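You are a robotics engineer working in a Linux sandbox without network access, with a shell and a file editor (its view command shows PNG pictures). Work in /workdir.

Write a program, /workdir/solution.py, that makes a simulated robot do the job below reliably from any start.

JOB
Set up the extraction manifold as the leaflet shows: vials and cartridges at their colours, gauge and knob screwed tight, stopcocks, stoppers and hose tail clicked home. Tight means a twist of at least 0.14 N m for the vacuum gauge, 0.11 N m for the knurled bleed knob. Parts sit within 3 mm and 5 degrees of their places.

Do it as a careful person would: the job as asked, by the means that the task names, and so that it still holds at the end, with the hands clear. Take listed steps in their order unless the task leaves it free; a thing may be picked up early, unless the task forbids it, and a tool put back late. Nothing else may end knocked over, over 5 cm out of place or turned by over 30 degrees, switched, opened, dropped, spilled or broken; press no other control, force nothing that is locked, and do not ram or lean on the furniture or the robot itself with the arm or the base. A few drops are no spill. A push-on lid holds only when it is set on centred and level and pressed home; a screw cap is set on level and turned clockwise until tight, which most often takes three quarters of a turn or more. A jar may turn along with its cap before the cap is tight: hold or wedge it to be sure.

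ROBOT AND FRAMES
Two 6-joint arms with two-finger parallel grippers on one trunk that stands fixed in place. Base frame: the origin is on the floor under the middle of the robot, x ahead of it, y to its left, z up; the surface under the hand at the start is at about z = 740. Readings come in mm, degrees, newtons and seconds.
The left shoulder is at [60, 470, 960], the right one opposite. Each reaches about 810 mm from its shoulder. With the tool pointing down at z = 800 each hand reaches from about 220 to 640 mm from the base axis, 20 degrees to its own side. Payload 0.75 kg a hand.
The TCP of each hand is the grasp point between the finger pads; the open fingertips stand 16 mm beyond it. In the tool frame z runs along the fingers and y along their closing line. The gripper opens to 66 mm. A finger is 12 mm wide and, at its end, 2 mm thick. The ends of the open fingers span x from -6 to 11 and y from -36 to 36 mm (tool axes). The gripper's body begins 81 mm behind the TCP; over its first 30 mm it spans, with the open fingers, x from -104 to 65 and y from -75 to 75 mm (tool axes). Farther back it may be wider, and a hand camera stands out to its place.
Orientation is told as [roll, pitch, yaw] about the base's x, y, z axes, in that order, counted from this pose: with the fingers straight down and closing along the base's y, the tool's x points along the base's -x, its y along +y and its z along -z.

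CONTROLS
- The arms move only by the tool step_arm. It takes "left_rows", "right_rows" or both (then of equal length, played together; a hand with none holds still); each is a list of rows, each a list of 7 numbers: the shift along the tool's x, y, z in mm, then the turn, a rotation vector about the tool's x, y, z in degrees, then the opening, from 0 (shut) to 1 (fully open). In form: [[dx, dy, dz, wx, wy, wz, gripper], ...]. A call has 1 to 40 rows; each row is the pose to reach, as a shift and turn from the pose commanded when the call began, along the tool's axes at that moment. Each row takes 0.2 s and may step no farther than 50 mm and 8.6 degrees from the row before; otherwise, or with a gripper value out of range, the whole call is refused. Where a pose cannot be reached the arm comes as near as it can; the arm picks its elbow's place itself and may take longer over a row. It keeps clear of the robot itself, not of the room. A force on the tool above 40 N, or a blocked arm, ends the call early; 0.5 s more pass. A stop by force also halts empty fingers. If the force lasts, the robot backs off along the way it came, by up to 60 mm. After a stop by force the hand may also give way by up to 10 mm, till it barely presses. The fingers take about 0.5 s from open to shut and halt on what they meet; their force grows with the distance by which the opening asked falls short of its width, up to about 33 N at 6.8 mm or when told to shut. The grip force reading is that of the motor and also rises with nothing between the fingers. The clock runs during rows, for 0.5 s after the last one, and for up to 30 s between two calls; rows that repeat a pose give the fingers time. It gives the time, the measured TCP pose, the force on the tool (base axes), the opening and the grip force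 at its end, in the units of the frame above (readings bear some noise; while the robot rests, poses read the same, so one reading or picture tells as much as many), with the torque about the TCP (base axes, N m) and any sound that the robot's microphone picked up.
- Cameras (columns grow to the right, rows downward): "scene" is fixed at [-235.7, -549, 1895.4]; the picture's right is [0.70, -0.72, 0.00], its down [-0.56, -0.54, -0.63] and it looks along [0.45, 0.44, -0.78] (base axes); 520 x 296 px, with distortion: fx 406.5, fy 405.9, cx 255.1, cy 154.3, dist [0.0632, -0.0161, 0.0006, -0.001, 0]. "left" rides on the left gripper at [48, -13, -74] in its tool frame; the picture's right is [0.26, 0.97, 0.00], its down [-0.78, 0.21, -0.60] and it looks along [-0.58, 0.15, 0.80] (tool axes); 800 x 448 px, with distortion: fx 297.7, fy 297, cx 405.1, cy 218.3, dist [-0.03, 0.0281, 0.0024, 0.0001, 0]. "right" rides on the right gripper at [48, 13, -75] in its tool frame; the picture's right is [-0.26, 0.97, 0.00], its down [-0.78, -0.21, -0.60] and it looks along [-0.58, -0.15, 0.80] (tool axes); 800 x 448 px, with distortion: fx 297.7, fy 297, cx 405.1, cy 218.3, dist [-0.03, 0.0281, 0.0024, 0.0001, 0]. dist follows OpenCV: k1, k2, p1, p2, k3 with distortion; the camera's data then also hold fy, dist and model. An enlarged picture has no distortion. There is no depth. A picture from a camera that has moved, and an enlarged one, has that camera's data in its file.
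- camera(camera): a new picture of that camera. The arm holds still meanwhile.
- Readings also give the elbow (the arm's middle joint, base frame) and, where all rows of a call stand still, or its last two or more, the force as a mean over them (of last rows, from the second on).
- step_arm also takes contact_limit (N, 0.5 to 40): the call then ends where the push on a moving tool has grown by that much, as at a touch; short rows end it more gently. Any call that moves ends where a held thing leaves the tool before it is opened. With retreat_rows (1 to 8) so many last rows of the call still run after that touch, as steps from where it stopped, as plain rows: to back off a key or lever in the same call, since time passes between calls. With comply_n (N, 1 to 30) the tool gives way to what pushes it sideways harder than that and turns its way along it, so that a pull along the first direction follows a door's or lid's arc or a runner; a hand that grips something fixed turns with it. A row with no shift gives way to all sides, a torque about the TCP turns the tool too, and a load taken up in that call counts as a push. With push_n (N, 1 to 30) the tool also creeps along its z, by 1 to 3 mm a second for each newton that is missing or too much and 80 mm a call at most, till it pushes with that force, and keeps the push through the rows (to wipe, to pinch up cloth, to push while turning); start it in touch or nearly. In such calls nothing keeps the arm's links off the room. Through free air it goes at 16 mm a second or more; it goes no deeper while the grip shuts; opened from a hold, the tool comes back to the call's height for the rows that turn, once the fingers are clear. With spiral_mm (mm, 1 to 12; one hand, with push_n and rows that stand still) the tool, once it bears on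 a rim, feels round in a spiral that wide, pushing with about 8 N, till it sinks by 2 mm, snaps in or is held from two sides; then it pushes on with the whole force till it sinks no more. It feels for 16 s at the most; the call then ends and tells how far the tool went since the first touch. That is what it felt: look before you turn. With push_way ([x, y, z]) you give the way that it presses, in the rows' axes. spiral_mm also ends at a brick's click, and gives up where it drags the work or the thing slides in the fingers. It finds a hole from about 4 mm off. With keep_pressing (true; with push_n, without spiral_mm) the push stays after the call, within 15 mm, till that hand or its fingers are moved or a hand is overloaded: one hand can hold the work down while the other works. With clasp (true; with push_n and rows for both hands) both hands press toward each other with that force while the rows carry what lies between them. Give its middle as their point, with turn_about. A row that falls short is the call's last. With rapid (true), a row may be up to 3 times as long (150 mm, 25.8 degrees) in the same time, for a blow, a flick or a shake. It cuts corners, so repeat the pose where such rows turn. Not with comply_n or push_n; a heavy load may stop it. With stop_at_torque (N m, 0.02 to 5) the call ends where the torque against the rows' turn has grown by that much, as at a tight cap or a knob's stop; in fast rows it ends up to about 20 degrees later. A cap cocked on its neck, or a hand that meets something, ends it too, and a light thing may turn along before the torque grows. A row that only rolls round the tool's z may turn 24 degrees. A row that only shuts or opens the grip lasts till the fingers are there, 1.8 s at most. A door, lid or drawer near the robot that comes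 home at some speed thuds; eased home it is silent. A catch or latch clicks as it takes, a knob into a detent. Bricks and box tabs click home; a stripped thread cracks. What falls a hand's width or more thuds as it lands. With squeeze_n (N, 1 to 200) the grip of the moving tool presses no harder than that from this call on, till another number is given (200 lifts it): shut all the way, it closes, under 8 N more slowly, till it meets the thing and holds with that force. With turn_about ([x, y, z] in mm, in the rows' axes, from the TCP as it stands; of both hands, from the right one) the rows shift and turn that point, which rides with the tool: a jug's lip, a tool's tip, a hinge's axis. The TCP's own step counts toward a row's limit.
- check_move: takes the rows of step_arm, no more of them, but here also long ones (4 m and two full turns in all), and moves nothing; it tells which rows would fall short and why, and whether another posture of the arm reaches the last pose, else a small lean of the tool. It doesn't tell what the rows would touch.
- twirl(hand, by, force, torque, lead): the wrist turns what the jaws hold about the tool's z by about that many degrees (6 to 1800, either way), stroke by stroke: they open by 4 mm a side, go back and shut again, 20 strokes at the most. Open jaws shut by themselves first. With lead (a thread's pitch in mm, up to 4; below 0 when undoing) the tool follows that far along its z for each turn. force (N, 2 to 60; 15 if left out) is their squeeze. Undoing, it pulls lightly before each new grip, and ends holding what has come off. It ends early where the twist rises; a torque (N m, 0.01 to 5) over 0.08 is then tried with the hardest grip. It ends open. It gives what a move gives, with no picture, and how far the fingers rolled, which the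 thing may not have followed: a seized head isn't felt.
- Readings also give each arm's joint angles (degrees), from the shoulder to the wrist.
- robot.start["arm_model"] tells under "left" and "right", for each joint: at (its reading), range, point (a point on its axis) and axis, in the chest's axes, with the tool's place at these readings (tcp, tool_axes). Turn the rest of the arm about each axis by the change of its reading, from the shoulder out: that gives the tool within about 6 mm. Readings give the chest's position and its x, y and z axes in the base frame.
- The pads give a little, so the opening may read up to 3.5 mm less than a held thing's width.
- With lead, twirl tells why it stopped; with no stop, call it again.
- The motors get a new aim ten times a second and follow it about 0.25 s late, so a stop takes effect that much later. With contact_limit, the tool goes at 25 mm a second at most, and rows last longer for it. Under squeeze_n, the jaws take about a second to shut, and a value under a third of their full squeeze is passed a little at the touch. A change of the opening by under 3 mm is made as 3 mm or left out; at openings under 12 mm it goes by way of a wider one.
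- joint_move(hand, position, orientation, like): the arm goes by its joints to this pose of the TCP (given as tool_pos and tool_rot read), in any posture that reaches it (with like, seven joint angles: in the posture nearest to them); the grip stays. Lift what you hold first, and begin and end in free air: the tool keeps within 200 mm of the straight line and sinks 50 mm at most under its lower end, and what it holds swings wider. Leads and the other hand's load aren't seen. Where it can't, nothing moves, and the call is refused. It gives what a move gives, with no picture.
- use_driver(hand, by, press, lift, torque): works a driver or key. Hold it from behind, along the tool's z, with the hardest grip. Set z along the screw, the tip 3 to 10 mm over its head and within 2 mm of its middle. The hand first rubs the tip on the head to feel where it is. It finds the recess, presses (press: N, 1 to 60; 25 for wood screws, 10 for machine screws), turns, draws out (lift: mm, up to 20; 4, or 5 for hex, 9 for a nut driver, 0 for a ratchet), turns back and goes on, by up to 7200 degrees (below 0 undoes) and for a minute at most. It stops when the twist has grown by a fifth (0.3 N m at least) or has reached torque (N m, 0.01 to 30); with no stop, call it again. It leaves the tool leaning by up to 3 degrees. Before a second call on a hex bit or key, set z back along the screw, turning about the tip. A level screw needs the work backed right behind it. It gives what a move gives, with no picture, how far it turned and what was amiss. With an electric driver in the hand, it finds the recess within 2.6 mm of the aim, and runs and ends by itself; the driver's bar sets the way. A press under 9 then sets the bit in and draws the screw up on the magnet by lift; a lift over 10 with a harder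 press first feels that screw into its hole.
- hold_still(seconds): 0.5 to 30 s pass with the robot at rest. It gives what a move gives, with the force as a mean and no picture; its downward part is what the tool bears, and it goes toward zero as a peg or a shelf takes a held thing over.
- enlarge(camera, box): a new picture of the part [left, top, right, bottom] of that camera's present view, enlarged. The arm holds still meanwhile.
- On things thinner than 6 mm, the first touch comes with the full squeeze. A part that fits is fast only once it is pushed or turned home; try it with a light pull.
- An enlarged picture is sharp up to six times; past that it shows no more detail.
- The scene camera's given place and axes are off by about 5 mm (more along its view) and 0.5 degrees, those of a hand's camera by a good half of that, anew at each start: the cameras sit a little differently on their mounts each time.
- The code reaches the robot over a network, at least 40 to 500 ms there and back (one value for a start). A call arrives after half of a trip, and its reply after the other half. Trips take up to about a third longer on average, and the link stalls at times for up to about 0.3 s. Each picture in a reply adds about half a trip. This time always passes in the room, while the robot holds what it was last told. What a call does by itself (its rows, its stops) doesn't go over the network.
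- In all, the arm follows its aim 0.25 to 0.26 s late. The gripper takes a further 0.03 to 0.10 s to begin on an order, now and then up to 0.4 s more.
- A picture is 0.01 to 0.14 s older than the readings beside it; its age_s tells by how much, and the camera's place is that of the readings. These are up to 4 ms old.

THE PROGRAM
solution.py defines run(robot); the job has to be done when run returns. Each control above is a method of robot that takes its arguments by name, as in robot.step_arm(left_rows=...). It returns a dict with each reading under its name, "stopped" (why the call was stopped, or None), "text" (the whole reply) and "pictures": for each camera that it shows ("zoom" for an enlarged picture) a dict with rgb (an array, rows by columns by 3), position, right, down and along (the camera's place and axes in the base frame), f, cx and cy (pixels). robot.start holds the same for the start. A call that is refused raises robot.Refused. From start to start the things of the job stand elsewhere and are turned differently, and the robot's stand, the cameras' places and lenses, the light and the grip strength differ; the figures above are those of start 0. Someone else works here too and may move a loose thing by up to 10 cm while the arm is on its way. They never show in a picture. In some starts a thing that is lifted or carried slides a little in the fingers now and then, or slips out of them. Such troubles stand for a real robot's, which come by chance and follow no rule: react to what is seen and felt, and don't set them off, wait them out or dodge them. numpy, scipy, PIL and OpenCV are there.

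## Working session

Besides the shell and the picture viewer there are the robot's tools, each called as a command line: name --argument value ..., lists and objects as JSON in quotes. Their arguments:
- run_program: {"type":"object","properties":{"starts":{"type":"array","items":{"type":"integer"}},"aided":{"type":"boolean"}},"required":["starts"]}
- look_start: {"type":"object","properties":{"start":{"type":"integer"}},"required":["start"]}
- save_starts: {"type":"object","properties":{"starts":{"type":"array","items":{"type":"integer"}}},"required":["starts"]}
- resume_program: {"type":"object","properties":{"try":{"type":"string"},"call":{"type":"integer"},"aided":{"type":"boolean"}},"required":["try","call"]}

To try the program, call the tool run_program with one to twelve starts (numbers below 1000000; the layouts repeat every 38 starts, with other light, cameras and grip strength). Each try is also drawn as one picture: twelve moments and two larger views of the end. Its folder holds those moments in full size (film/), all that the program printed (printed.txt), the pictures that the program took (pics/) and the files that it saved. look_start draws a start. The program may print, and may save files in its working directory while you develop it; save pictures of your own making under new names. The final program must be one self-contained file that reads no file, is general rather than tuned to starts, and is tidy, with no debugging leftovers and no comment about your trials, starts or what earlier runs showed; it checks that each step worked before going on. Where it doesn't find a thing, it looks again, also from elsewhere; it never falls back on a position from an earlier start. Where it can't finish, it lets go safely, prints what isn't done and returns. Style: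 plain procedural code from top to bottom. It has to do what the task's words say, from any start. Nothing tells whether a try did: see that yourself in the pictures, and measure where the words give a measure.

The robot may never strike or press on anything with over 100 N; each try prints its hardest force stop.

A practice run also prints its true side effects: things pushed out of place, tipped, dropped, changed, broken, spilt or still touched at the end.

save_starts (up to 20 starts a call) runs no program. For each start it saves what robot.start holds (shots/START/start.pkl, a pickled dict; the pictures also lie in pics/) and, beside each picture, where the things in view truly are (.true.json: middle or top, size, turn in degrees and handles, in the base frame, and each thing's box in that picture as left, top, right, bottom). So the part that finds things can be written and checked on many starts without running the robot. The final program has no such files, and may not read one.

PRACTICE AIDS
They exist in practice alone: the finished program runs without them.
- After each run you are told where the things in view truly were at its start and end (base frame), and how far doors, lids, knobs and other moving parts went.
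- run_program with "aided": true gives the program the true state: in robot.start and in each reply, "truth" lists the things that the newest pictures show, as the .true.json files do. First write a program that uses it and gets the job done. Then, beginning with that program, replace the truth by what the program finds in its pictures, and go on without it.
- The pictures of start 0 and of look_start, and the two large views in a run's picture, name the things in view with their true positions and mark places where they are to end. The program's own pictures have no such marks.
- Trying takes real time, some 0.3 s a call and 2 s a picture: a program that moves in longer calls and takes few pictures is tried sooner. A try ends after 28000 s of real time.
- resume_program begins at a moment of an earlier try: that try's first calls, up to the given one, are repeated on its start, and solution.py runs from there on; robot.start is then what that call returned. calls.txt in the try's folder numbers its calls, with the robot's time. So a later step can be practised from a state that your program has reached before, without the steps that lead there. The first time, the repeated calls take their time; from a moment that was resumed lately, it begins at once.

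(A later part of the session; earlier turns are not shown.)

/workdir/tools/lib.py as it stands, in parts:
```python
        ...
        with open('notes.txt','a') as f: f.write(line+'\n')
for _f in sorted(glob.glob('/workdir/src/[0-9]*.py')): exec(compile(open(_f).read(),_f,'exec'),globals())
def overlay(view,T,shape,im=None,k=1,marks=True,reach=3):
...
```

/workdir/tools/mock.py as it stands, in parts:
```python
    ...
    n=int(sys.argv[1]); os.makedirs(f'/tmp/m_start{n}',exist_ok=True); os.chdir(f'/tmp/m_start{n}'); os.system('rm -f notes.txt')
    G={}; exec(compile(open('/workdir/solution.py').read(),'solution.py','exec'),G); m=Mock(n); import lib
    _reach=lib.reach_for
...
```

```bash
cd /workdir; cat > tools/build.py <<'EOF'
"""dev: src/*.py -> one tidy file; usage build.py [out]"""
import ast, glob, sys, builtins, re
src=''.join(open(f).read() for f in sorted(glob.glob('/workdir/src/[0-9]*.py')))
def strip(src):
    lines=src.split('\n'); tree=ast.parse(src); drop=set()
    for n in ast.walk(tree):
        if isinstance(n,ast.Expr) and isinstance(n.value,ast.Call) and getattr(n.value.func,'id','') in('note','probe'): drop|=set(range(n.lineno-1,n.end_lineno))
    drop|={k for k,l in enumerate(lines) if l.rstrip().endswith('#dev') or l.strip().startswith('S.tag =')}
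    return '\n'.join(l for k,l in enumerate(lines) if k not in drop)
src=strip(src); tree=ast.parse(src); lines=src.split('\n')
for f in [n for n in ast.walk(tree) if isinstance(n,ast.FunctionDef)]:
    loads={n.id for n in ast.walk(f) if isinstance(n,ast.Name) and isinstance(n.ctx,ast.Load)}
    for n in ast.walk(f):
        if isinstance(n,ast.Assign) and len(n.targets)==1 and getattr(n.targets[0],'id','')=='reply' and 'reply' not in loads:
            lines[n.lineno-1]=lines[n.lineno-1].replace('reply = ','',1)
src='\n'.join(lines); tree=ast.parse(src)
top={n.name for n in tree.body if isinstance(n,(ast.FunctionDef,ast.ClassDef))}
for n in tree.body:
    if isinstance(n,ast.Assign): top|={m.id for t in n.targets for m in ast.walk(t) if isinstance(m,ast.Name)}
    if isinstance(n,(ast.Import,ast.ImportFrom)): top|={(a.asname or a.name) for a in n.names}
used={n.id for n in ast.walk(tree) if isinstance(n,ast.Name) and isinstance(n.ctx,ast.Load)}
print('unused top:',sorted(top-used-{'run'}))
for f in tree.body:
    loads={n.id for n in ast.walk(f) if isinstance(n,ast.Name) and isinstance(n.ctx,ast.Load)}
    stores={n.id for n in ast.walk(f) if isinstance(n,ast.Name) and not isinstance(n.ctx,ast.Load)}|{n.arg for n in ast.walk(f) if isinstance(n,ast.arg)}|{n.name for n in ast.walk(f) if isinstance(n,(ast.FunctionDef,ast.ExceptHandler)) and n is not f}
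    if loads-stores-top-set(dir(builtins)): print('UNDEFINED',getattr(f,'name',f.lineno),loads-stores-top-set(dir(builtins)))
    if isinstance(f,ast.FunctionDef):
        if stores-loads-{'_',None}: print('unused local',f.name,stores-loads-{'_',None})
        if stores&top: print('shadows',f.name,stores&top)
attrs={n.attr for n in ast.walk(tree) if isinstance(n,ast.Attribute) and isinstance(n.ctx,ast.Load)}|{n.args[1].value for n in ast.walk(tree) if isinstance(n,ast.Call) and getattr(n.func,'id','') in('getattr','hasattr') and isinstance(n.args[1],ast.Constant)}
made={n.attr for n in ast.walk(tree) if isinstance(n,ast.Attribute) and not isinstance(n.ctx,ast.Load)}|{k.arg for n in ast.walk(tree) if isinstance(n,ast.Call) and getattr(n.func,'id','')=='Record' for k in n.keywords}
print('unread fields:',made-attrs-{None})
out=sys.argv[1] if len(sys.argv)>1 else '/workdir/solution.py'
open(out,'w').write(src); print(out,len(src.split('\n')),'lines; longest',max(map(len,src.split('\n'))))
EOF
python tools/build.py /tmp/built.py; cat src/72_parts.py
```

```text
unused top: ['EX', 'EY']
shadows backward {'lean', 'slant'}
shadows piece {'outline'}
shadows hollow {'outline'}
unused local outline_marks {'stuff'}
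shadows note_sighting {'plate'}
shadows in_steps {'effort'}
shadows thing_balls {'outline'}
shadows viewpoints {'slant'}
unused local got_to {'trouble'}
shadows settle {'plate'}
shadows record {'plate'}
shadows sight_plate {'plate'}
shadows find_plates {'plate'}
shadows calibrate_arm {'plate'}
shadows recalibrate {'plate'}
unused local pad_length {'radius'}
shadows place_on {'plate'}
shadows best_move {'take', 'rest', 'deliver'}
shadows move_plate {'plate'}
shadows refit_plate {'plate'}
shadows check_grip {'lean'}
unused local set_true {'attempt'}
shadows relocate {'plate'}
shadows look_again {'plate'}
unused local deliver {'trouble'}
unread fields: {'score', 'shares'}
/tmp/built.py 2474 lines; longest 147


# ------------------------------------------------------------------ keeping track of the parts

SEARCH_ORDER = ["gauge", "knob", "cartridge", "vial", "stopcock", "stopper", "hose tail"]
ZONES = {"left": [(330, 260), (500, 300), (480, 520), (300, 720), (480, 740)],
         "right": [(300, -60), (470, 0), (620, -60), (620, -270), (460, -330), (290, -310)]}


def parked(hand):
    return norm(tool(hand)[:3, 3] - PARKING[hand]) < 40


def activate(hand):
    """Gets the other arm out of the way."""
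    if not parked(OTHER[hand]):
        park(OTHER[hand])


def nearest_hand(point):
    """The hand that is at work, if it can look at the point closely; else the nearer one."""
    distance = {h: norm((point - SHOULDER[h])[:2]) + 90 * parked(h) for h in HANDS}
    return min(HANDS, key=distance.get)


def overlook(hand, spots, distances=(300, 380)):
    activate(hand)
    views = []
    for spot in spots:
        view = view_point(hand, np.array([*spot, TABLE + 30]), distances, 1.8, [v.sight for v in views[-2:]], 55, S.things, 42)
        views += [view] if view else []
    return views


def close_views(point, count=2, zoom=3.5, but=(), distances=(170, 240), best=25):
    first = nearest_hand(point)
    for hand in (first, OTHER[first]):
        activate(hand)
        views = []
        for _ in range(count):
            view = view_point(hand, point, distances, zoom, [v.sight for v in views], 62, but, best)
            views += [view] if view else []
        if views:
            return views
    return []


def find_leaflet(views):
    """Puts the leaflet's stand among the things to keep clear of."""
    probes = [(stuff, weight, z + TABLE, points) for stuff, weight, z, points in PATTERNS["leaflet"]]
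    fits = []
    for x, y, yaw, _ in vote(views, probes, np.array([[560, -300], [880, 560.]]), 5, np.arange(-130, -49, 3) * DEG, 3, 40):
        T = level(x, y, TABLE + 132.3, yaw) @ pose(LEAFLET_LEAN)
        fits.append(fit_shape(views, [camera_of(v) for v in views], SHAPES["leaflet"], T, spread(T, [25, 25, 2], [1, 1, 5]), (30, 16, 8, 4, 3), 3))
    best = max(fits, key=lambda f: f.share * f.counts.sum() ** .3)
    note("leaflet", best.share, best.counts, best.T[:3, 3], best.T[:3, 2])
    if best.share > .4:
        S.things.append(Record(kind="leaflet", T=best.T, shape=SHAPES["leaflet"]))
    return best.share > .4


def table_top(views):
    """A map of the bench, in cells of 4 mm, that tells where the table's top is."""
    looks = (layer_map(views, "table", TABLE, BENCH[0], 4, (175, 378))[0] > .5).astype(np.uint8)
    _, labels, areas, _ = cv2.connectedComponentsWithStats(cv2.morphologyEx(looks, cv2.MORPH_OPEN, np.ones((5, 5), np.uint8)))
    large = (areas[labels, 4] > 600) & (labels > 0)
    return cv2.fillConvexPoly(0 * looks, cv2.convexHull(cv2.findNonZero(large.astype(np.uint8))), 1)


def take_fit(thing, fit):
    thing.T, thing.mode, thing.handle_seen = fit.T, fit.mode, getattr(fit, "handle_seen", False)
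    note("seen", thing.kind, fit.mode and fit.mode.name, fit.rating, middle_of(thing).round(), round(angle_between(fit.T[:3, 2], EZ) / DEG))


def inspect(kind, point, everywhere, thing=None):
    """The fit of a part to close views of a place, or None if it isn't there; thing is the part as it was last known."""
    tall, but = HEIGHT[kind] > 50, [thing] * bool(thing)
    views = close_views(point, 2, 2.2 if tall else 3.5, but, best=52 if tall and point[2] > TABLE + 35 else 30)
    if not views:
        return None
    fits = seek_part(kind, views, point[:2] + [[-36], [36]], but, everywhere, 2)
    if thing:
        fit = fit_part(kind, thing.T, [masked(v, things_before(v, thing)) for v in views], (5, 5, 3), (5, 5, 15))
        fit.mode, fit.rating = thing.mode, fit.rating + .02
        fits = sorted(fits + [fit], key=lambda f: -f.rating)
    note("  inspect", kind, point.round(), [(f.mode and f.mode.name, round(float(f.rating), 2)) for f in fits[:3]])
    return fits[0] if fits and fits[0].rating > .48 else None


def missing():
    kinds = sorted(RESTS, key=lambda kind: SEARCH_ORDER.index(family(kind)))
    return [kind for kind in kinds if len(known(kind)) < PART_COUNTS[kind]]


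def collect_parts(views, region, sure, everywhere=False):
    """Adds the missing parts that the views show; fits that are rated under sure get a close look."""
    maps, doubtful = {}, []

    def vacant(fit):
        middle = apply(fit.T, [0, 0, HEIGHT[fit.kind] / 2])
        return fit.kind in missing() and not any(within(t, middle[:2], 3) for t in S.things if t.kind in RESTS)

    def add(fit, kind):
        S.things.append(new_thing(kind))
        take_fit(S.things[-1], fit)

    for kind in missing():
        for fit in seek_part(kind, views, region, everywhere=everywhere, tries=4 + PART_COUNTS[kind], maps=maps):
            fit.kind = kind
            if fit.rating > sure and vacant(fit):
                add(fit, kind)
            elif fit.rating > .17:
                doubtful.append(fit)
    tried = []
    for fit in sorted(doubtful, key=lambda f: -f.rating):
        point = apply(fit.T, [0, 0, HEIGHT[fit.kind] / 2])
        earlier = [p for kind, p in tried if kind == fit.kind]
        if vacant(fit) and len(earlier) < 2 + PART_COUNTS[fit.kind] and all(norm(p - point) > 25 for p in earlier):
            tried.append((fit.kind, point))
            closer = inspect(fit.kind, point, everywhere)
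            if closer:
                add(closer, fit.kind)


def search(near=None):
    """Looks for the missing parts: first near a place, then all over the bench."""
    for attempt in range(0 if near is not None else 2, 5):
        if not missing():
            return
        if attempt < 2:
            size = 130 + 110 * attempt
            spots = near[:2] + CIRCLE[S.random.integers(9)::12 - 3 * attempt] * size * .5
            views, region = overlook(nearest_hand(near), spots, (260, 340)), np.clip(near[:2] + [[-size], [size]], *BENCH)
        else:
            views = [v for h in HANDS for v in overlook(h, ZONES[h] + S.random.normal(0, 35, (len(ZONES[h]), 2)), (260, 340))]
            region = BENCH
        collect_parts(views, region, .7, near is not None and attempt != 2)


def survey():
    """Finds all things, and learns on the way where the hands and cameras truly are."""
    find_plates()
    far_views = []
    for hand, count in (("left", 12), ("right", 10)):
        activate(hand)
        calibrate_arm(hand, count)
        S.views += overlook(hand, ZONES[hand])
        for y in (110 * SIDE[hand], 280 * SIDE[hand]):
            far_views.append(view_point(hand, np.array([700., 170 + y, 880]), (380, 480), 1, steepest=75, but=S.unknown))
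    S.calibrated = True
    recalibrate()
    if find_leaflet([v for v in far_views if v]):
        S.unknown[0].shape.pop()
    S.unknown[0].shape[0] = block(700, 2000, 0, TABLE + 95, (540, 0))
    S.table_top = table_top(S.views)
    collect_parts(S.views, BENCH, .55)
    S.views = []
    search()
    if not missing():
        S.unknown[0].shape.pop(0)
        S.unknown = [t for t in S.unknown if t.shape]
```

```bash
cd /workdir; cat src/75_grips.py; cat tools/t_aim.py tools/t_aim2.py tools/show.py tools/brief.sh tools/nt.sh
```

```text
# ------------------------------------------------------------------ choosing grips

# Where each thing can be held: a round piece's radius, and its lower and upper end.
HOLDS = {"carrier": [(9, 58, 94)], "cover": [(11.9, 40, 61.5)], "vial": [(14.1, 50, 92)], "cartridge": [(11.35, 22, 78)],
         "stopcock": [(5.95, 8, 37.5)], "stopper": [(6.5, 8, 24.5)], "hose tail": [(8, .5, 14), (5, 20, 38)],
         "knob": [(12.9, 12.5, 23), (8.6, 0, 12.5)], "gauge": [(22, 15.6, 36), (7.8, 0, 15.6)]}
AZIMUTHS = pose(about(2, np.arange(24) * 15 * DEG))
SET_DOWN = {"vial": ["upright", "lying"], "cartridge": ["lying"], "stopcock": ["lying"], "stopper": ["lying"],
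            "gauge": ["upright", "lying"], "knob": ["upright", "lying"], "hose tail": ["upright", "leaning"]}
KEYED = ("stopcock", "cover", "carrier")
FINGERTIP, PAD_MIDDLE = 16.5, 1.8
CLOSED_BLADE = np.array([(x, z) for z in np.arange(FINGERTIP, -40, -2.5)
                         for x in np.linspace(-2.7 - .34 * (FINGERTIP - z), 7.2 + .2 * (FINGERTIP - z), 5 + int((FINGERTIP - z) / 6))])


def pad_length(G, radius, low, high):
    """How long a stretch of a piece's axis lies between the pads when the thing has the pose G in the tool's frame."""
    x, _, z = apply(G, np.arange(low + .25, high, .5)[:, None] * EZ).T
    return .5 * ((z < FINGERTIP - .5) & (z > -12) & (x > -2.7 - .2 * (FINGERTIP - z)) & (x < 7.2 + .15 * (FINGERTIP - z))).sum()


def grips_for(kind):
    """The ways to hold a kind of thing: its poses in the tool's frame, by grip and azimuth, with their costs."""
    name = family(kind)
    if name in S.grips:
        return S.grips[name]
    found = []
    for radius, low, high in HOLDS[name]:
        wider = Record(T=np.eye(4), shape=[p for p in SHAPES[kind] if p.solid and abs(p.points[:, :2]).max() > radius + .6])
        sweep = [side * (radius + wider_by) for side in (-1, 1) for wider_by in (.5, 3.5, 6.5)]
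        balls = np.vstack([hand_balls(2 * radius + 1), *[np.insert(CLOSED_BLADE, [1, 2], [y, 0], 1) for y in sweep]])
        azimuths = AZIMUTHS if name in KEYED else AZIMUTHS[:1]
        for tilt in np.arange(-6, 7) * 10 if kind in PLATES else np.arange(-15, 19) * 10:
            alike = []
            for depth in (1.5, 4, 8, 14) if abs(tilt % 180 - 90) < 70 else (8,):
                for height in np.linspace(low + 3, high - 3, 2 + int(min(high - low, 36) / 7)):
                    G = shift(PAD_MIDDLE, 0, FINGERTIP - depth) @ pose(about(1, np.pi + tilt * DEG)) @ shift(0, 0, -height)
                    length = pad_length(G, radius, low, high)
                    palm = apply(G, [[0, 0, 0], [0, 0, HEIGHT[kind]]])[:, 2].min()
                    if length >= 6 and palm > -62 and all(norm(G[:3, 3] - other[:3, 3]) > 3 for other in alike):
                        alike.append(G)
                        room = clearance(apply(inv(G @ azimuths), balls[:, :3]), balls[:, 3], [wider] * bool(wider.shape), -1e3)
                        cost = 14 / length + 1.2 / (depth * abs(np.cos(tilt * DEG)) * .5 + depth * .5 + 1) + (radius < HOLDS[name][0][0])
                        cost = np.where(room > 1.2, cost + (name == "stopcock") * np.maximum(3 - room, 0), np.inf)
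                        if np.isfinite(cost).any():
                            found.append((G @ AZIMUTHS, cost + np.zeros(24), radius, tilt, height))
    S.grips[name] = Record(**dict(zip(("G", "cost", "radius", "tilt", "height"), map(np.array, zip(*found)))))
    return S.grips[name]


def opening_for(radius):
    return min(FULL_OPENING, 2 * (radius + (4 if S.cramped else 7)))


def stand_off(kind, G):
    """How far the hand must draw back from a grip to be clear of the thing."""
    ends = apply(G, [[0, 0, 0], [0, 0, HEIGHT[kind]]])[..., 2].min(-1)
    return np.clip(FINGERTIP + 12 + HOLDS[family(kind)][0][0] * np.hypot(G[..., 0, 2], G[..., 1, 2]) - ends, 32, 100)


def rate_tools(hand, T, back, opening, lift, but):
    """Costs of tool poses T (n x 4 x 4) that the hand must reach from so far back and from above; inf where it can't."""
    cost, balls, slack = np.full(len(T), np.inf), hand_balls(opening), 1. * S.cramped
    good = np.flatnonzero((balls[:, :3] @ T[:, 2, :3].T + T[:, 2, 3] - balls[:, 3:] * 1.15).min(0) > TABLE + .2 - slack)
    good = good[leeway(backward(hand, T[good])) > 0]
    T, back = T[good], np.broadcast_to(back, len(cost))[good]
    q = joints_for(hand, np.stack([T, T @ pose(p=-back[:, None] * EZ), shift(0, 0, lift) @ T]))
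    free = leeway(q).min(0)
    keep = (free > 3 * DEG) & (abs(q - q[0]).max((0, 2)) < 50 * DEG)
    good, q, free = good[keep], q[:, keep], free[keep]
    if len(good):
        fingers, body = room_at(hand, q[0], but, opening, False, True)
        keep = (fingers > -slack) & (body > 3 - slack)
        good, q, free, fingers, body = good[keep], q[:, keep], free[keep], fingers[keep], body[keep]
    if len(good):
        away = np.minimum(*[np.minimum(*room_at(hand, stop, but, opening, False, True)) for stop in q[1:]])
        stretch = np.maximum(45 * DEG - q[:, :, 2].min(0), 0) / (13 * DEG)
        cost[good] = np.where(away > 3 - 2 * slack, 3 / (fingers + 2) + 10 / (body + 1) + 8 / (abs(away) + 1) + stretch ** 2
                              + (np.maximum(14 * DEG - free, 0) / (8 * DEG)) ** 2 + (q[0, :, 3] / 2) ** 2, np.inf)
    return cost


def rate_grips(thing, poses, hand, allowed, lift=25.):
    """Costs (pose, grip, azimuth) of a hand's having the thing at the poses, with those grips that are allowed."""
    grips = grips_for(thing.kind)
    cost = np.full((len(poses), *grips.cost.shape), np.inf)
    for radius in set(grips.radius):
        chosen = np.broadcast_to(allowed, grips.cost.shape) & (grips.radius == radius)[:, None]
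        T = poses[:, None] @ inv(grips.G[chosen])
        back = np.tile(stand_off(thing.kind, grips.G[chosen]), len(poses))
        cost[:, chosen] = rate_tools(hand, T.reshape(-1, 4, 4), back, opening_for(radius), lift, [thing]).reshape(T.shape[:2])
    return cost


def place_on(plate, at, sunk, lift=25., mode=None, cost=0.):
    """A place for a thing: its pose on a plate (None: in the base frame), how deep it goes in, and from how high."""
    return Record(plate=plate, at=at, sunk=sunk, lift=lift, mode=mode, cost=cost)


def pose_at(place):
    return place.plate.T @ place.at if place.plate else place.at


def free_holes(thing):
    """The places for a thing in those holes of the tray that are empty."""
    tray = known("tray")[0]
    holes = [place_on(tray, shift(x, y, TRAY_TOP) @ mode.T, mode.sunk, 25, mode)
             for mode in RESTS[thing.kind] if mode.sunk for x, y in TRAY_HOLES]
    others = [t for t in S.things if t.kind in RESTS and t is not thing]
    holes = [hole for hole in holes if not any(within(t, pose_at(hole)[:2, 3], 12) for t in others)]
    return sorted(holes, key=lambda hole: norm(pose_at(hole)[:3, 3] - SHOULDER["left"]))


def free_spots(thing, count):
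    """Some places for a thing on bare spots of the table and the tray."""
    spots = S.random.uniform(*BENCH, (6000, 2))
    ring = spots[:, None] + np.r_[[[0, 0]], CIRCLE[::3], CIRCLE[::6] / 2] * (HEIGHT[thing.kind] / 2 + 16)
    tray = known("tray")[0]
    on_tray = within(tray, ring, -2).all(1)
    floor = np.where(on_tray, tray.T[2, 3] + TRAY_TOP, TABLE)
    level_ground = look_up(S.table_top, (spots[:, None] + CIRCLE[::4] * (HEIGHT[thing.kind] / 2 + 30) - BENCH[0]) / 4, 0).all(1)
    X = np.concatenate([ring, np.broadcast_to(floor[:, None, None] + 5, (*ring.shape[:2], 1))], 2)
    room = clearance(X, 0, obstacles(thing), 0)
    apart = np.max([norm(spots - SHOULDER[h][:2]) for h in HANDS], 0)
    good = np.flatnonzero((on_tray | level_ground) & (room > 4))
    good = good[np.argsort(apart[good] + S.random.uniform(0, 160, len(good)))[:count]]
    modes = [m for m in RESTS[thing.kind] if m.name in SET_DOWN[family(thing.kind)]]
    return [place_on(None, level(*spots[k], floor[k], S.random.uniform(0, 2 * np.pi)) @ mode.T, 0, 25, mode,
                     (mode.name != "upright") * 2 + on_tray[k] * 1.5)
            for k in good for mode in [modes[S.random.integers(len(modes))]]]


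def plan(thing, goal):
    """The next move on a thing's way to its goal; if there is none, with the fingers opened less and less room to spare."""
    for S.cramped in (False, True):
        move = best_move(thing, goal)
        if move:
            return move
    raise Trouble(f"no grip for the {thing.kind}")


def best_move(thing, goal):
    """The hand, its grip, and the place to take a thing to next."""
    grips, keyed = grips_for(thing.kind), thing.kind in KEYED
    tilt = grips.tilt[:, None]
    setting = np.where(abs(tilt) <= 70, (tilt / 45) ** 2 + .5 * (tilt < 0), np.inf)
    blind = 2.5 * (thing.kind == "stopcock") * (apply(grips.G, [0, -12, 18])[..., 0] < 5)  # the camera can't see the handle

    def any_way_round(cost):
        return cost if keyed else cost.min(-1, keepdims=True)

    take = {h: grips.cost + rate_grips(thing, thing.T[None], h, np.isfinite(grips.cost))[0] for h in HANDS}
    deliver = {h: setting + blind + any_way_round(rate_grips(thing, pose_at(goal)[None], h, np.isfinite(setting), goal.lift)[0])
               for h in HANDS}
    for hand, G in thing.tried:
        take[hand] += 2 * np.exp(-(norm(gap(G, grips.G)[..., 3:]) / .4) ** 2)
    moves = [(cost.min(), h, cost, goal) for h in HANDS for cost in [take[h] + deliver[h]]]
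    if not all(np.isfinite(list(costs.values())).any() for costs in (take, deliver)):
        note("no grip", thing.kind, np.min(list(take.values())), np.min(list(deliver.values())))
        return None

    def by_way_of(stops):
        poses = np.array([pose_at(stop) for stop in stops])
        tools = {h: rate_grips(thing, poses, h, np.isfinite(np.minimum(take[h], deliver[h])).any(1, keepdims=True)) for h in HANDS}
        for k, stop in enumerate(stops):
            for a in range(24 if keyed and stop.plate else 1):
                there = {h: np.roll(tools[h][k], a, -1) for h in HANDS}
                rest = min(30 + norm(poses[k, :2, 3] - pose_at(goal)[:2, 3]) / 50, *[(grips.cost + deliver[h] + there[h]).min() for h in HANDS])
                for h in HANDS:
                    cost = take[h] + any_way_round(there[h]) + (setting if stop.plate else 0)
                    yield cost.min() + stop.cost + rest + 1, h, cost, Record(**{**vars(stop), "at": stop.at @ AZIMUTHS[a]})

    for worth, count in ((9, 0), (16, 20), (24, 60)) if thing.kind in RESTS else ():
        if min(m[0] for m in moves) > worth:
            stops = free_spots(thing, count) if count else free_holes(thing)[:3] + [Record(**{**vars(goal), "cost": 2})] * keyed
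            moves += by_way_of(stops) if stops else []
    total, hand, cost, place = min(moves, key=lambda m: m[0])
    if not np.isfinite(total):
        return None
    k, a = np.unravel_index(cost.argmin(), cost.shape)
    note("plan", thing.kind, hand, "tilt", grips.tilt[k], "height", grips.height[k], "grip", grips.cost[k, a], "take", take[hand][k, a], "total", total,
         "direct", min(m[0] for m in moves[:2]), place is not goal and (place.mode and place.mode.name, pose_at(place)[:3, 3].round()))
    return Record(hand=hand, G=grips.G[k, a], radius=grips.radius[k], place=place)
"""dev: how far the believed tip is from the hole once the part is in it"""
import sys; sys.path.insert(0,'/workdir/tools')
from lib import *
def puts(run):
    D,V=restore(run,[]); L=D['log']
    for a,b,c in zip(V[:-2],V[1:-1],V[2:]):
        if a.held and b.held and not c.held and a.t>b.t-2 and b.hand==c.hand:
            h=b.hand; kind,grip=b.held; sl=L[b.call:c.call]
            ks=[k for k,(n,kw,r,_) in enumerate(sl) if n=='step_arm' and kw.get(h+'_rows') and kw[h+'_rows'][-1][6]>0]
            if not ks or ks[0]<2: continue
            r=sl[ks[0]-1][2]; T=true_tool(h,joint_reading(r,h))@grip
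            holes=[(k,apply(P,[*at,z])) for k,P in c.T.values() for at,z in ([(x,TRAY_TOP-(10 if 'cart' in kind else 8)) for x in TRAY_HOLES] if k=='tray' else [(x,68 if 'cart' in kind else 40) for x in [*PORTS.values(),*SPARE_PORTS]] if k=='cover' else [])]
            where,p=min(holes,key=lambda x:norm(x[1]-T[:3,3]))
            if norm(p-T[:3,3])>8: continue
            cam=camera_of(b); s=unit(apply(true_tool(h,b.q)@grip,[0,0,0])-cam[:3,3]); side=unit(np.cross(s,EZ)); up=np.cross(side,s); e=T[:3,3]-p
            yield Record(run=run,n=b.n,kind=kind,where=where,e=e,s=s,side=side,up=up,tilt=angle_between(-grip[:3,2],EZ)/DEG*np.sign(grip[0,2]),lean=angle_between(T[:3,2],EZ)/DEG,grip=grip,a=a,b=b,hand=h,Tt=T,p=p,tool=true_tool(h,joint_reading(r,h)))
if __name__=='__main__':
    R=[x for run in sys.argv[1:] for x in puts(run)]
    for x in sorted(R,key=lambda x:(family(x.kind),x.tilt)):
        f=unit(x.s*[1,1,0]); print(f'{x.run[:3]}/{x.run[9:]:2} #{x.n:3} {family(x.kind):9} {x.where:5} tilt{x.tilt:4.0f} lean{x.lean:4.1f} down{np.degrees(np.arccos(-x.s[2])):4.0f} | fwd {x.e@f:5.1f} z {x.e[2]:5.1f} side {x.e@x.side:5.1f} | along {x.e@x.s:5.1f} perp {x.e@x.up:5.1f}')
"""dev: the believed tip's path during each insertion, in (forward, side, height) from the believed hole"""
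import sys; sys.path.insert(0,'/workdir/tools')
from t_aim import *
kind=sys.argv[1]
for run in sys.argv[2:]:
    R=list(puts(run)); D,V=restore(run,[]); L=D['log']
    for x in R:
        if kind not in x.kind: continue
        f=unit(x.s*[1,1,0]); out=[]; sunk=10 if 'cart' in x.kind else 8
        for n,kw,r,_ in L[x.b.call:V[x.n+1].call]:
            rows=kw.get(x.hand+'_rows')
            if n!='step_arm' or not rows: continue
            if rows[-1][6]>0: break
            e=(true_tool(x.hand,joint_reading(r,x.hand))@x.grip)[:3,3]-x.p
            if e[2]<sunk+5: out.append((len(rows),e,r.get('heard')))
        s=''; 
        for k,(m,e,hd) in enumerate(out):
            if m==4 or (k+1<len(out) and out[k+1][0]==4): s+=('' if m==4 else ' |')+f' {e@f:.1f},{e@x.side:.1f},{e[2]:.1f}'+(f'*{hd}' if hd else '')
        print(f'{run[9:]}#{x.n} {x.hand[0]} {x.where} {-x.tilt:.0f}:{s}')
"""dev: show.py [cN] [o] RUN n n n ... : a sheet of logged views (o: with believed outlines); without numbers a list; tN = first view at/after time N"""
import sys; sys.path.insert(0,'/workdir/tools')
from lib import *
os.system('rm -f /workdir/v/m.png'); ims=[]; labels=[]; args=sys.argv[1:]; cols=3; over=False
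for a in args:
    if 'start' in a:
        D,V=restore(a,[]); run=a
        if a==args[-1]:
            for d in D['views']: print(d['n'],d['hand'][0],round(d['t']),d['tag'],round(d['f']/298,1),end='; ')
    elif a[0]=='c': cols=int(a[1:])
    elif a=='o': over=True
    else:
        if a[0]=='t': lo,_,hi=a[1:].partition('-'); ns=[v.n for v in V if float(lo)-.5<=v.t<=float(hi or lo)+.5]
        elif '-' in a: ns=range(int(a.split('-')[0]),int(a.split('-')[1])+1)
        else: ns=[int(a)]
        for n in ns:
            v=V[n]; im=cv2.imread(f'/workdir/runs/{run}/views/{n}.png',-1); v.rgb=im[...,:3].copy(); im=im[...,2::-1].copy()
            if over:
                for k,T in v.T.values():
                    for _,_,uv in paint(v,inv(camera_of(v))@T,SHAPES[k])[1]: cv2.polylines(im,[np.rint(uv.clip(-1e4,1e4)*16).astype(np.int32)],True,(0,255,0),1,cv2.LINE_AA,4)
            ims.append(im); labels.append(f"{run[:3]}/{run.split('start')[1]} #{n} t{v.t:.0f} {v.tag}")
if ims: w=min(800,1600//cols); sheet(ims,cols,w,int(w*.56),labels=labels)
#!/bin/bash
# brief.sh RUN_startN [extra grep pattern]: the main events
grep -e '!!' -e DONE -e 'stopped in' -e 'left the tool' -e 'heard: [^s]' -e '   missed' -e ' plan ' -e '^[0-9]* stroke' -e '^[0-9]* tamp' -e Error ${2:+-e "$2"} /workdir/runs/$1/notes.txt | grep -v 'raise Run' | sed 's/; the commanded pose is now the measured one//; s/stopped in row [0-9]* ([a-z]* hand)://; s/step_arm//; s/ height / h/; s/ grip [0-9.]* take [0-9.]*//; s/direct [0-9.inf]*//; s/ False//; s/array//; s/\.00//; s/  */ /g' | cut -c1-${W:-135} | awk '/^[0-9]* missed/{m=m" "$3; next} {if(m)printf " missed"m";"; m=""; k=$0; sub(/^[0-9]* /,"",k); if(k==last){printf "*"; next}; last=k; if($2=="DONE")print " -> "$1; else printf " %s;",$0} END{print ""}'
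#!/bin/bash
awk -v a=$2 -v b=$3 '$1>=a && $1<=b' /workdir/runs/$1/notes.txt | sed 's/  */ /g; s/\[ /[/g; s/; the commanded pose is now the measured one//' | cut -c1-${4:-150}
```

```bash
cd /workdir; grep -l spiral_mm runs/*/calls.txt | head
```

```text
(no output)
```

```bash
cd /workdir; python tools/t_aim.py 023_start0 023_start8 023_start3 023_start14 022_start0 022_start1 022_start5 022_start8 022_start14 022_start3 2>&1 | tail -70
```

```text
023/8  # 74 cartridge tray  tilt -62 lean 0.4 down  58 | fwd   0.2 z  -0.1 side   0.6 | along   0.2 perp   0.1
023/8  #104 cartridge tray  tilt -61 lean 0.4 down  59 | fwd   0.7 z  -0.7 side   0.4 | along   1.0 perp  -0.2
023/8  # 64 cartridge tray  tilt -61 lean 0.2 down  58 | fwd   1.3 z   0.3 side   0.1 | along   1.0 perp   1.0
023/8  # 84 cartridge tray  tilt -61 lean 0.6 down  58 | fwd   1.3 z   0.1 side   0.4 | along   1.0 perp   0.7
023/8  # 94 cartridge tray  tilt -59 lean 0.6 down  58 | fwd   0.9 z  -0.6 side   0.5 | along   1.1 perp   0.0
023/8  # 54 cartridge tray  tilt -59 lean 0.7 down  57 | fwd   2.6 z  -0.3 side   0.6 | along   2.3 perp   1.1
023/14 # 62 cartridge cover tilt -40 lean 0.1 down  49 | fwd   4.2 z   1.7 side   0.4 | along   2.1 perp   4.1
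023/8  #118 cartridge cover tilt -40 lean 0.1 down  51 | fwd   3.1 z   0.7 side  -0.5 | along   1.9 perp   2.6
023/8  #158 cartridge cover tilt -31 lean 0.6 down  45 | fwd   2.2 z   1.2 side  -0.7 | along   0.7 perp   2.4
023/8  #139 cartridge cover tilt -30 lean 0.6 down  46 | fwd   2.9 z   2.2 side   0.1 | along   0.6 perp   3.6
023/8  #153 cartridge tray  tilt -30 lean 0.5 down  46 | fwd   1.6 z  -0.1 side  -1.2 | along   1.2 perp   1.0
023/0  # 93 cartridge cover tilt -20 lean 0.3 down  40 | fwd   3.4 z   1.2 side  -0.1 | along   1.2 perp   3.4
023/14 # 42 cartridge cover tilt -20 lean 0.4 down  41 | fwd   2.1 z   0.1 side   0.4 | along   1.3 perp   1.6
023/14 # 57 cartridge cover tilt -18 lean 0.3 down  41 | fwd   2.6 z   1.4 side   1.2 | along   0.6 perp   2.9
023/14 # 47 cartridge tray  tilt -10 lean 0.7 down  29 | fwd   2.3 z  -0.1 side  -0.3 | along   1.2 perp   1.9
023/14 # 52 cartridge cover tilt -10 lean 0.1 down  31 | fwd   1.5 z   0.5 side  -0.1 | along   0.3 perp   1.5
023/8  #148 cartridge cover tilt  -9 lean 0.7 down  29 | fwd   3.4 z   3.1 side  -0.3 | along  -1.0 perp   4.5
023/8  #167 cartridge cover tilt  -6 lean 0.7 down  28 | fwd   1.9 z   3.8 side  -0.3 | along  -2.4 perp   3.4
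023/8  #127 cartridge cover tilt   2 lean 0.5 down  23 | fwd   1.5 z   1.9 side   0.1 | along  -1.2 perp   2.1
023/8  #134 cartridge tray  tilt  40 lean 0.4 down   7 | fwd  -0.2 z   0.5 side   0.1 | along  -0.5 perp  -0.1
023/8  # 41 stopcock  cover tilt -74 lean 0.4 down  80 | fwd  -1.5 z   2.5 side  -1.0 | along  -1.9 perp   2.2
023/0  # 73 stopcock  cover tilt -73 lean 0.3 down  80 | fwd  -2.6 z  -4.0 side  -0.0 | along  -1.8 perp  -4.4
023/14 # 37 stopcock  cover tilt -70 lean 0.7 down  77 | fwd   0.4 z  -0.9 side  -0.4 | along   0.6 perp  -0.8
023/3  # 83 stopcock  cover tilt -61 lean 0.1 down  73 | fwd  -0.9 z   0.4 side   1.7 | along  -0.9 perp   0.1
022/8  # 64 stopcock  cover tilt -53 lean 0.9 down  63 | fwd   0.5 z  -1.4 side   1.0 | along   1.1 perp  -1.0
023/8  # 15 stopcock  cover tilt -52 lean 0.3 down  63 | fwd  -0.0 z  -1.9 side   0.6 | along   0.8 perp  -1.7
022/14 #123 stopcock  cover tilt -50 lean 0.9 down  62 | fwd  -1.1 z  -1.1 side  -0.3 | along  -0.5 perp  -1.5
023/0  # 24 stopcock  cover tilt -42 lean 0.2 down  53 | fwd   0.3 z   1.3 side   2.2 | along  -0.6 perp   1.3
023/3  # 17 stopcock  cover tilt -42 lean 0.5 down  55 | fwd   1.4 z  -1.2 side   2.4 | along   1.8 perp  -0.2
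022/8  #144 stopcock  cover tilt -41 lean 0.9 down  54 | fwd   1.1 z  -0.9 side  -0.0 | along   1.4 perp  -0.1
023/0  # 17 stopcock  cover tilt -40 lean 0.3 down  52 | fwd   0.3 z   0.8 side   2.7 | along  -0.3 perp   0.8
023/14 # 24 stopcock  cover tilt -39 lean 0.4 down  52 | fwd  -0.3 z  -0.2 side   0.3 | along  -0.1 perp  -0.4
023/3  # 10 stopcock  cover tilt -39 lean 0.3 down  53 | fwd   1.6 z  -0.7 side   3.3 | along   1.7 perp   0.4
023/8  # 34 stopcock  cover tilt -37 lean 0.4 down  52 | fwd  -0.5 z  -0.2 side   0.1 | along  -0.3 perp  -0.4
023/8  # 27 stopcock  cover tilt -31 lean 0.3 down  47 | fwd  -0.7 z   0.5 side   0.2 | along  -0.8 perp  -0.1
023/0  # 36 stopcock  cover tilt -31 lean 0.3 down  45 | fwd  -1.9 z  -0.6 side   0.6 | along  -0.9 perp  -1.8
022/3  #119 stopcock  tray  tilt -30 lean 0.4 down  45 | fwd   2.9 z   2.6 side   1.0 | along   0.2 perp   3.9
022/1  # 99 stopcock  cover tilt -30 lean 0.4 down  46 | fwd  -0.4 z   1.4 side  -0.1 | along  -1.3 perp   0.7
022/5  # 98 stopcock  cover tilt -30 lean 0.3 down  46 | fwd   3.7 z   2.5 side   0.0 | along   0.9 perp   4.4
023/14 # 10 stopcock  cover tilt -30 lean 1.0 down  44 | fwd  -0.8 z  -0.7 side   0.6 | along  -0.1 perp  -1.1
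022/14 # 48 stopcock  cover tilt -23 lean 0.3 down  41 | fwd   0.3 z  -0.3 side  -0.7 | along   0.4 perp   0.0
022/14 # 55 stopcock  cover tilt -23 lean 0.4 down  39 | fwd  -0.9 z   0.0 side  -0.1 | along  -0.6 perp  -0.6
023/14 # 17 stopcock  cover tilt -20 lean 0.6 down  38 | fwd  -1.2 z   1.0 side  -0.1 | along  -1.5 perp  -0.4
023/0  # 82 stopcock  cover tilt -11 lean 0.3 down  31 | fwd  -0.8 z   0.3 side   0.7 | along  -0.7 perp  -0.5
023/8  # 22 stopcock  tray  tilt -10 lean 0.6 down  31 | fwd  -1.5 z   1.4 side  -0.7 | along  -2.0 perp  -0.6
023/3  # 88 stopcock  cover tilt  -0 lean 0.5 down  24 | fwd   1.2 z  -0.0 side   1.0 | along   0.5 perp   1.1
023/8  # 46 stopcock  cover tilt   0 lean 0.4 down  24 | fwd   0.4 z   0.7 side   0.3 | along  -0.5 perp   0.7
022/8  # 71 stopcock  tray  tilt   1 lean 0.2 down  24 | fwd  -0.6 z   1.3 side   1.2 | along  -1.4 perp  -0.1
023/0  # 31 stopcock  tray  tilt   1 lean 0.2 down  24 | fwd  -2.7 z   3.4 side   1.8 | along  -4.2 perp  -1.1
022/8  #158 stopcock  cover tilt   3 lean 0.2 down  23 | fwd  -0.0 z   0.7 side   0.5 | along  -0.6 perp   0.2
023/0  # 51 stopcock  tray  tilt  38 lean 0.4 down   9 | fwd   3.3 z   2.0 side   3.1 | along  -1.4 perp   3.5
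022/5  #111 stopcock  cover tilt  50 lean 0.6 down  17 | fwd   2.1 z  -4.8 side   2.8 | along   5.2 perp   0.7
022/1  #111 stopcock  cover tilt  71 lean 1.2 down  34 | fwd  -1.1 z   1.7 side   1.7 | along  -2.1 perp   0.0
022/8  #151 stopcock  cover tilt  72 lean 0.7 down  35 | fwd  -1.2 z   3.1 side   1.4 | along  -3.3 perp   0.7
022/8  # 57 stopper   cover tilt -70 lean 0.4 down  88 | fwd  -1.4 z  -0.3 side  -1.7 | along  -1.4 perp  -0.3
022/3  # 36 stopper   cover tilt -41 lean 0.5 down  58 | fwd  -0.1 z  -1.1 side   1.1 | along   0.5 perp  -1.0
022/1  # 87 stopper   cover tilt -41 lean 0.7 down  59 | fwd  -0.5 z  -0.3 side   1.3 | along  -0.3 perp  -0.5
022/8  # 50 stopper   cover tilt -40 lean 0.5 down  58 | fwd  -0.4 z   0.7 side  -0.7 | along  -0.7 perp   0.4
022/5  # 79 stopper   cover tilt -40 lean 0.5 down  60 | fwd   1.4 z  -0.9 side   0.8 | along   1.7 perp  -0.1
022/1  # 92 stopper   cover tilt -32 lean 0.1 down  50 | fwd  -0.2 z  -0.0 side  -0.2 | along  -0.2 perp  -0.2
022/14 # 36 stopper   cover tilt  -9 lean 0.5 down  32 | fwd  -1.1 z   0.0 side   1.2 | along  -0.6 perp  -0.9
022/14 # 41 stopper   cover tilt  -2 lean 0.8 down  27 | fwd   1.0 z  -0.8 side  -0.2 | along   1.2 perp   0.5
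022/3  # 50 stopper   cover tilt  40 lean 0.9 down  13 | fwd  -0.2 z  -0.2 side  -0.1 | along   0.2 perp  -0.2
022/5  # 86 stopper   cover tilt  69 lean 0.5 down  35 | fwd  -0.5 z  -0.1 side  -0.9 | along  -0.2 perp  -0.4
```

```bash
cd /workdir; python tools/t_aim2.py stopcock 023_start0 023_start3 023_start14 2>&1 | cut -c1-420; cat src/65_room.py | sed -n '95,175p'
```

```text
0#17 r cover 40: | 0.3,-0.4,11.5 0.9,0.6,8.7 0.8,0.5,8.7 0.7,0.5,8.7 | -1.0,0.0,12.5 -0.8,0.6,8.7 -0.8,0.6,8.7 -0.8,0.7,8.7 | 1.7,0.2,10.5 2.6,0.9,8.6 2.6,0.8,8.7 2.6,0.8,8.7 | 0.4,1.4,11.6 0.1,2.1,4.9 -0.1,2.1,3.8 0.3,2.3,1.9 0.2,2.5,1.8 -0.2,2.7,0.6*snap
0#24 r cover 42: | 0.4,-0.1,11.0 2.6,0.1,10.2 1.5,0.1,10.3 1.0,0.1,10.2 | -1.8,-0.8,10.2 -1.2,1.3,3.9 -1.1,1.4,3.6 -0.3,1.6,3.4 0.0,1.8,3.5 -0.2,1.9,3.4 0.3,2.4,3.1 0.1,2.5,1.7*snap
0#31 r tray -1: | -0.3,-0.7,12.4 -0.5,-1.2,11.3 -0.5,-1.2,11.4 -0.4,-1.1,11.3 | 1.2,0.1,11.4 0.7,-0.8,11.4 0.7,-0.8,11.4 0.9,-0.8,11.4 | -1.3,1.0,11.2 -2.9,-0.3,10.5 -2.3,1.8,4.9 -2.6,1.9,3.5 -2.6,1.8,3.4 -2.6,1.5,3.4 -2.6,1.4,3.3
0#36 l cover 31: | 0.4,0.0,10.8 -0.4,-0.9,7.6 -0.6,-0.8,7.4 -1.6,0.7,1.1 -1.6,0.7,0.8 -1.8,0.8,0.3 -2.1,0.7,-1.1*snap
0#51 r tray -38: | 0.7,-1.0,12.2 0.5,-0.7,6.4 0.4,-0.1,6.2 0.4,-0.0,6.3 0.4,0.2,6.2 | 0.6,0.3,6.2 1.3,0.4,6.0 1.0,0.8,5.9 1.0,1.1,5.7 0.8,1.2,5.7 | 0.8,0.7,12.6 1.5,4.1,12.1 2.4,3.7,11.5 2.7,3.6,11.5 | -0.5,-1.8,10.6 3.4,3.0,4.2 3.5,3.1,2.3
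0#73 l cover 73: | 0.5,-0.1,11.3 1.0,-1.7,7.1 1.2,-1.8,7.0 1.2,-1.7,6.9 1.1,-1.7,6.7 | -1.2,0.6,11.6 -1.6,-0.6,6.1 -1.6,-0.8,5.7 -2.5,0.3,0.9 -2.6,0.2,-0.3 -2.8,-0.0,-1.4 -2.8,-0.2,-3.7
0#82 l cover 11: | 0.5,0.4,11.1 -1.3,-1.0,7.0 -0.6,1.0,1.4 -0.7,1.1,0.9 -1.0,0.6,-0.1*snap
3#10 r cover 39: | -0.0,-0.3,10.1 2.6,-0.1,8.0 1.7,-0.1,8.1 1.6,0.0,8.0 | 1.6,-0.7,11.7 4.0,0.7,8.1 4.3,0.8,7.9 4.4,0.9,7.8 | -1.7,-0.6,11.3 -1.3,-0.1,7.9 -1.0,0.1,7.8 -0.7,0.3,7.5 | 0.4,1.2,10.1 2.0,2.6,6.8 0.4,2.9,1.0 1.2,2.9,0.1 1.6,3.3,-1.1*snap
3#17 r cover 42: | 0.1,0.1,12.9 0.7,-0.6,7.6 1.7,-0.2,7.6 2.2,-0.1,7.5 2.3,-0.1,7.4 | -2.0,0.2,11.2 -1.0,1.7,5.4 -0.8,1.9,4.0 -0.6,1.9,0.7 0.6,1.9,0.0 1.5,2.2,-3.1*snap
3#83 r cover 61: | -1.1,0.6,9.5 -0.5,0.5,5.8 -0.9,1.3,0.2
3#88 l cover 0: | -0.2,0.1,11.0 1.2,2.4,8.6 1.0,2.2,8.4 0.3,0.2,1.5 1.0,0.7,-0.4*snap
14#10 l cover 30: | 0.4,-0.9,12.3 0.0,-1.2,6.9 0.1,-1.3,6.7 -1.3,0.1,2.8 -0.8,0.2,1.2 -0.8,-0.0,0.8 -0.6,0.1,0.4 -1.0,0.3,-0.9*snap
14#17 l cover 20: | -0.2,0.1,12.1 0.4,-0.7,7.4 1.3,-1.1,6.8 -1.5,-0.1,2.0 -1.6,-0.2,1.8 -1.6,-0.2,1.7 -1.3,-0.3,0.9*snap
14#24 l cover 39: | -0.1,0.2,11.6 2.1,-1.3,7.8 -0.5,0.3,3.1 0.2,0.5,1.2 0.2,0.4,1.0 0.1,0.5,0.7 -0.6,0.2,-0.3*snap
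14#37 l cover 70: | 0.3,-0.5,12.2 0.6,-0.6,6.9 0.7,-0.1,6.2 0.2,-0.6,1.8 0.1,-0.6,0.5 0.4,-0.5,-0.8*snap
        balls = np.vstack([balls, np.c_[apply(held.grip, own[:, :3]), own[:, 3]]])
    points, _, T = chain(hand, q + joint_errors(hand, q))
    share = np.linspace(0, .85, 6)[:, None]
    forearm = points[:, 2:3] * (1 - share) + points[:, 3:4] * share
    return np.concatenate([apply(T, balls[:, :3]), forearm], 1), np.r_[balls[:, 3], np.full(6, 36.)]


def room_at(hand, q, but=(), width=None, laden=True, split=False):
    """How much room the arm has at each of the joint angles q (n x 6); if split, the fingertips and the rest."""
    X, radii = arm_balls(hand, q, width, laden)
    things = obstacles(*but)
    tips, room = clearance(X[:, :TIP_BALLS], 0, things), clearance(X[:, TIP_BALLS:], radii[TIP_BALLS:], things)
    X, radii = X[:, ::4], radii[::4]
    points = chain(hand, q)[0]
    upper, offset = (points[:, 2] - points[:, 1])[:, None], X[:, :-2] - points[:, 1:2]
    share = np.clip(dot(offset, upper) / dot(upper, upper), 0, 1)[..., None]
    room = np.minimum(room, (norm(offset - share * upper) - radii[:-2]).min(1) - 45)
    Y, others = arm_balls(OTHER[hand], S.q[OTHER[hand]][None])
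    Y, others = Y[0, ::5], others[::5]
    if not split and (np.maximum(Y.min(0) - X.max((0, 1)), X.min((0, 1)) - Y.max(0)) < 200).all():
        apart = np.sqrt(np.maximum(dot(X, X)[..., None] + dot(Y, Y) - 2 * X @ Y.T, 0)) - radii[:, None] - others
        room = np.minimum(room, apart.min((1, 2)) - 40)
    return (tips, room) if split else np.minimum(tips, room)


def raised(hand, q, height):
    """Joint angles with the tool up to so much higher, drawn in toward the shoulder where it must be."""
    T = forward(hand, q)
    inward = unit((SHOULDER[hand] - T[:3, 3]) * [1, 1, 0])
    for up, back in ((1, 0), (1, .3), (1, .6), (.6, .6), (.3, .6)):
        higher = backward(hand, shift(*height * (up * EZ + back * inward)) @ T)
        if leeway(higher) > 0:
            return higher
    return q


def find_way(hand, goal, width, margin=22.):
    """Waypoints through free air from where the arm is to the goal."""
    start = S.q[hand]
    ends = room_at(hand, np.array([start, goal]), width=width)
    tips = true_tool(hand, np.array([start, goal]))[:, :3, 3]
    cruising = TABLE + (0 if S.held[hand] else 130)  # an empty hand passes over all that may have been moved

    def free(a, b):
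        q = np.linspace(a, b, 3 + int(abs(b - a) @ [20, 20, 16, 9, 9, 5]))
        path = true_tool(hand, q)[:, None, :3, 3]
        if (path[:, 0, 2] < np.minimum(cruising, (tips[:, 2] - 20 + norm((path - tips)[..., :2])).min(1))).any():
            return False
        return (room_at(hand, q, width=width) >= np.minimum(margin, (ends - 2.5 + .2 * norm(path - tips)).min(1))).all()

    if free(start, goal):
        return [goal]
    for height in (50, 110, 180, 260):
        first, last = raised(hand, start, height), raised(hand, goal, height)
        for way in ([start, first, goal], [start, last, goal], [start, first, last, goal]):
            if all(free(a, b) for a, b in zip(way[:-1], way[1:])):
                return way[1:]
    trees = [[[start]], [[goal]]]
    for turn_number in range(400):
        tree, other = trees[turn_number % 2], trees[1 - turn_number % 2]
        lure = np.clip((start + goal) / 2 + S.random.normal(size=6) * [.5, .5, .4, .5, .5, .9] - [0, .3, 0, 0, 0, 0], JOINT_LOW, JOINT_HIGH)
        branch = min(tree, key=lambda b: norm(b[-1] - lure))
        step = branch[-1] + (lure - branch[-1]) * min(1, S.random.uniform(.15, .8) / norm(lure - branch[-1]))
        if free(branch[-1], step):
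            tree.append(branch + [step])
            meeting = min(other, key=lambda b: norm(b[-1] - step))
            if free(step, meeting[-1]):
                way = tree[-1] + meeting[::-1]
                return (way[::-1] if turn_number % 2 else way)[1:]
    raise Trouble(f"no free way for the {hand} arm")


def travel(hand, goal, opening=None, **pace):
    if leeway(goal) < -3 * DEG:
        raise Trouble(f"out of the {hand} arm's reach")
    resync(hand)
    reply = follow(hand, np.array(find_way(hand, goal, max(S.width[hand], opening or 0))), opening=opening, **pace)
    if reply["stopped"]:
        raise Trouble(f"the {hand} arm was stopped on its way: {reply['stopped']}")
```

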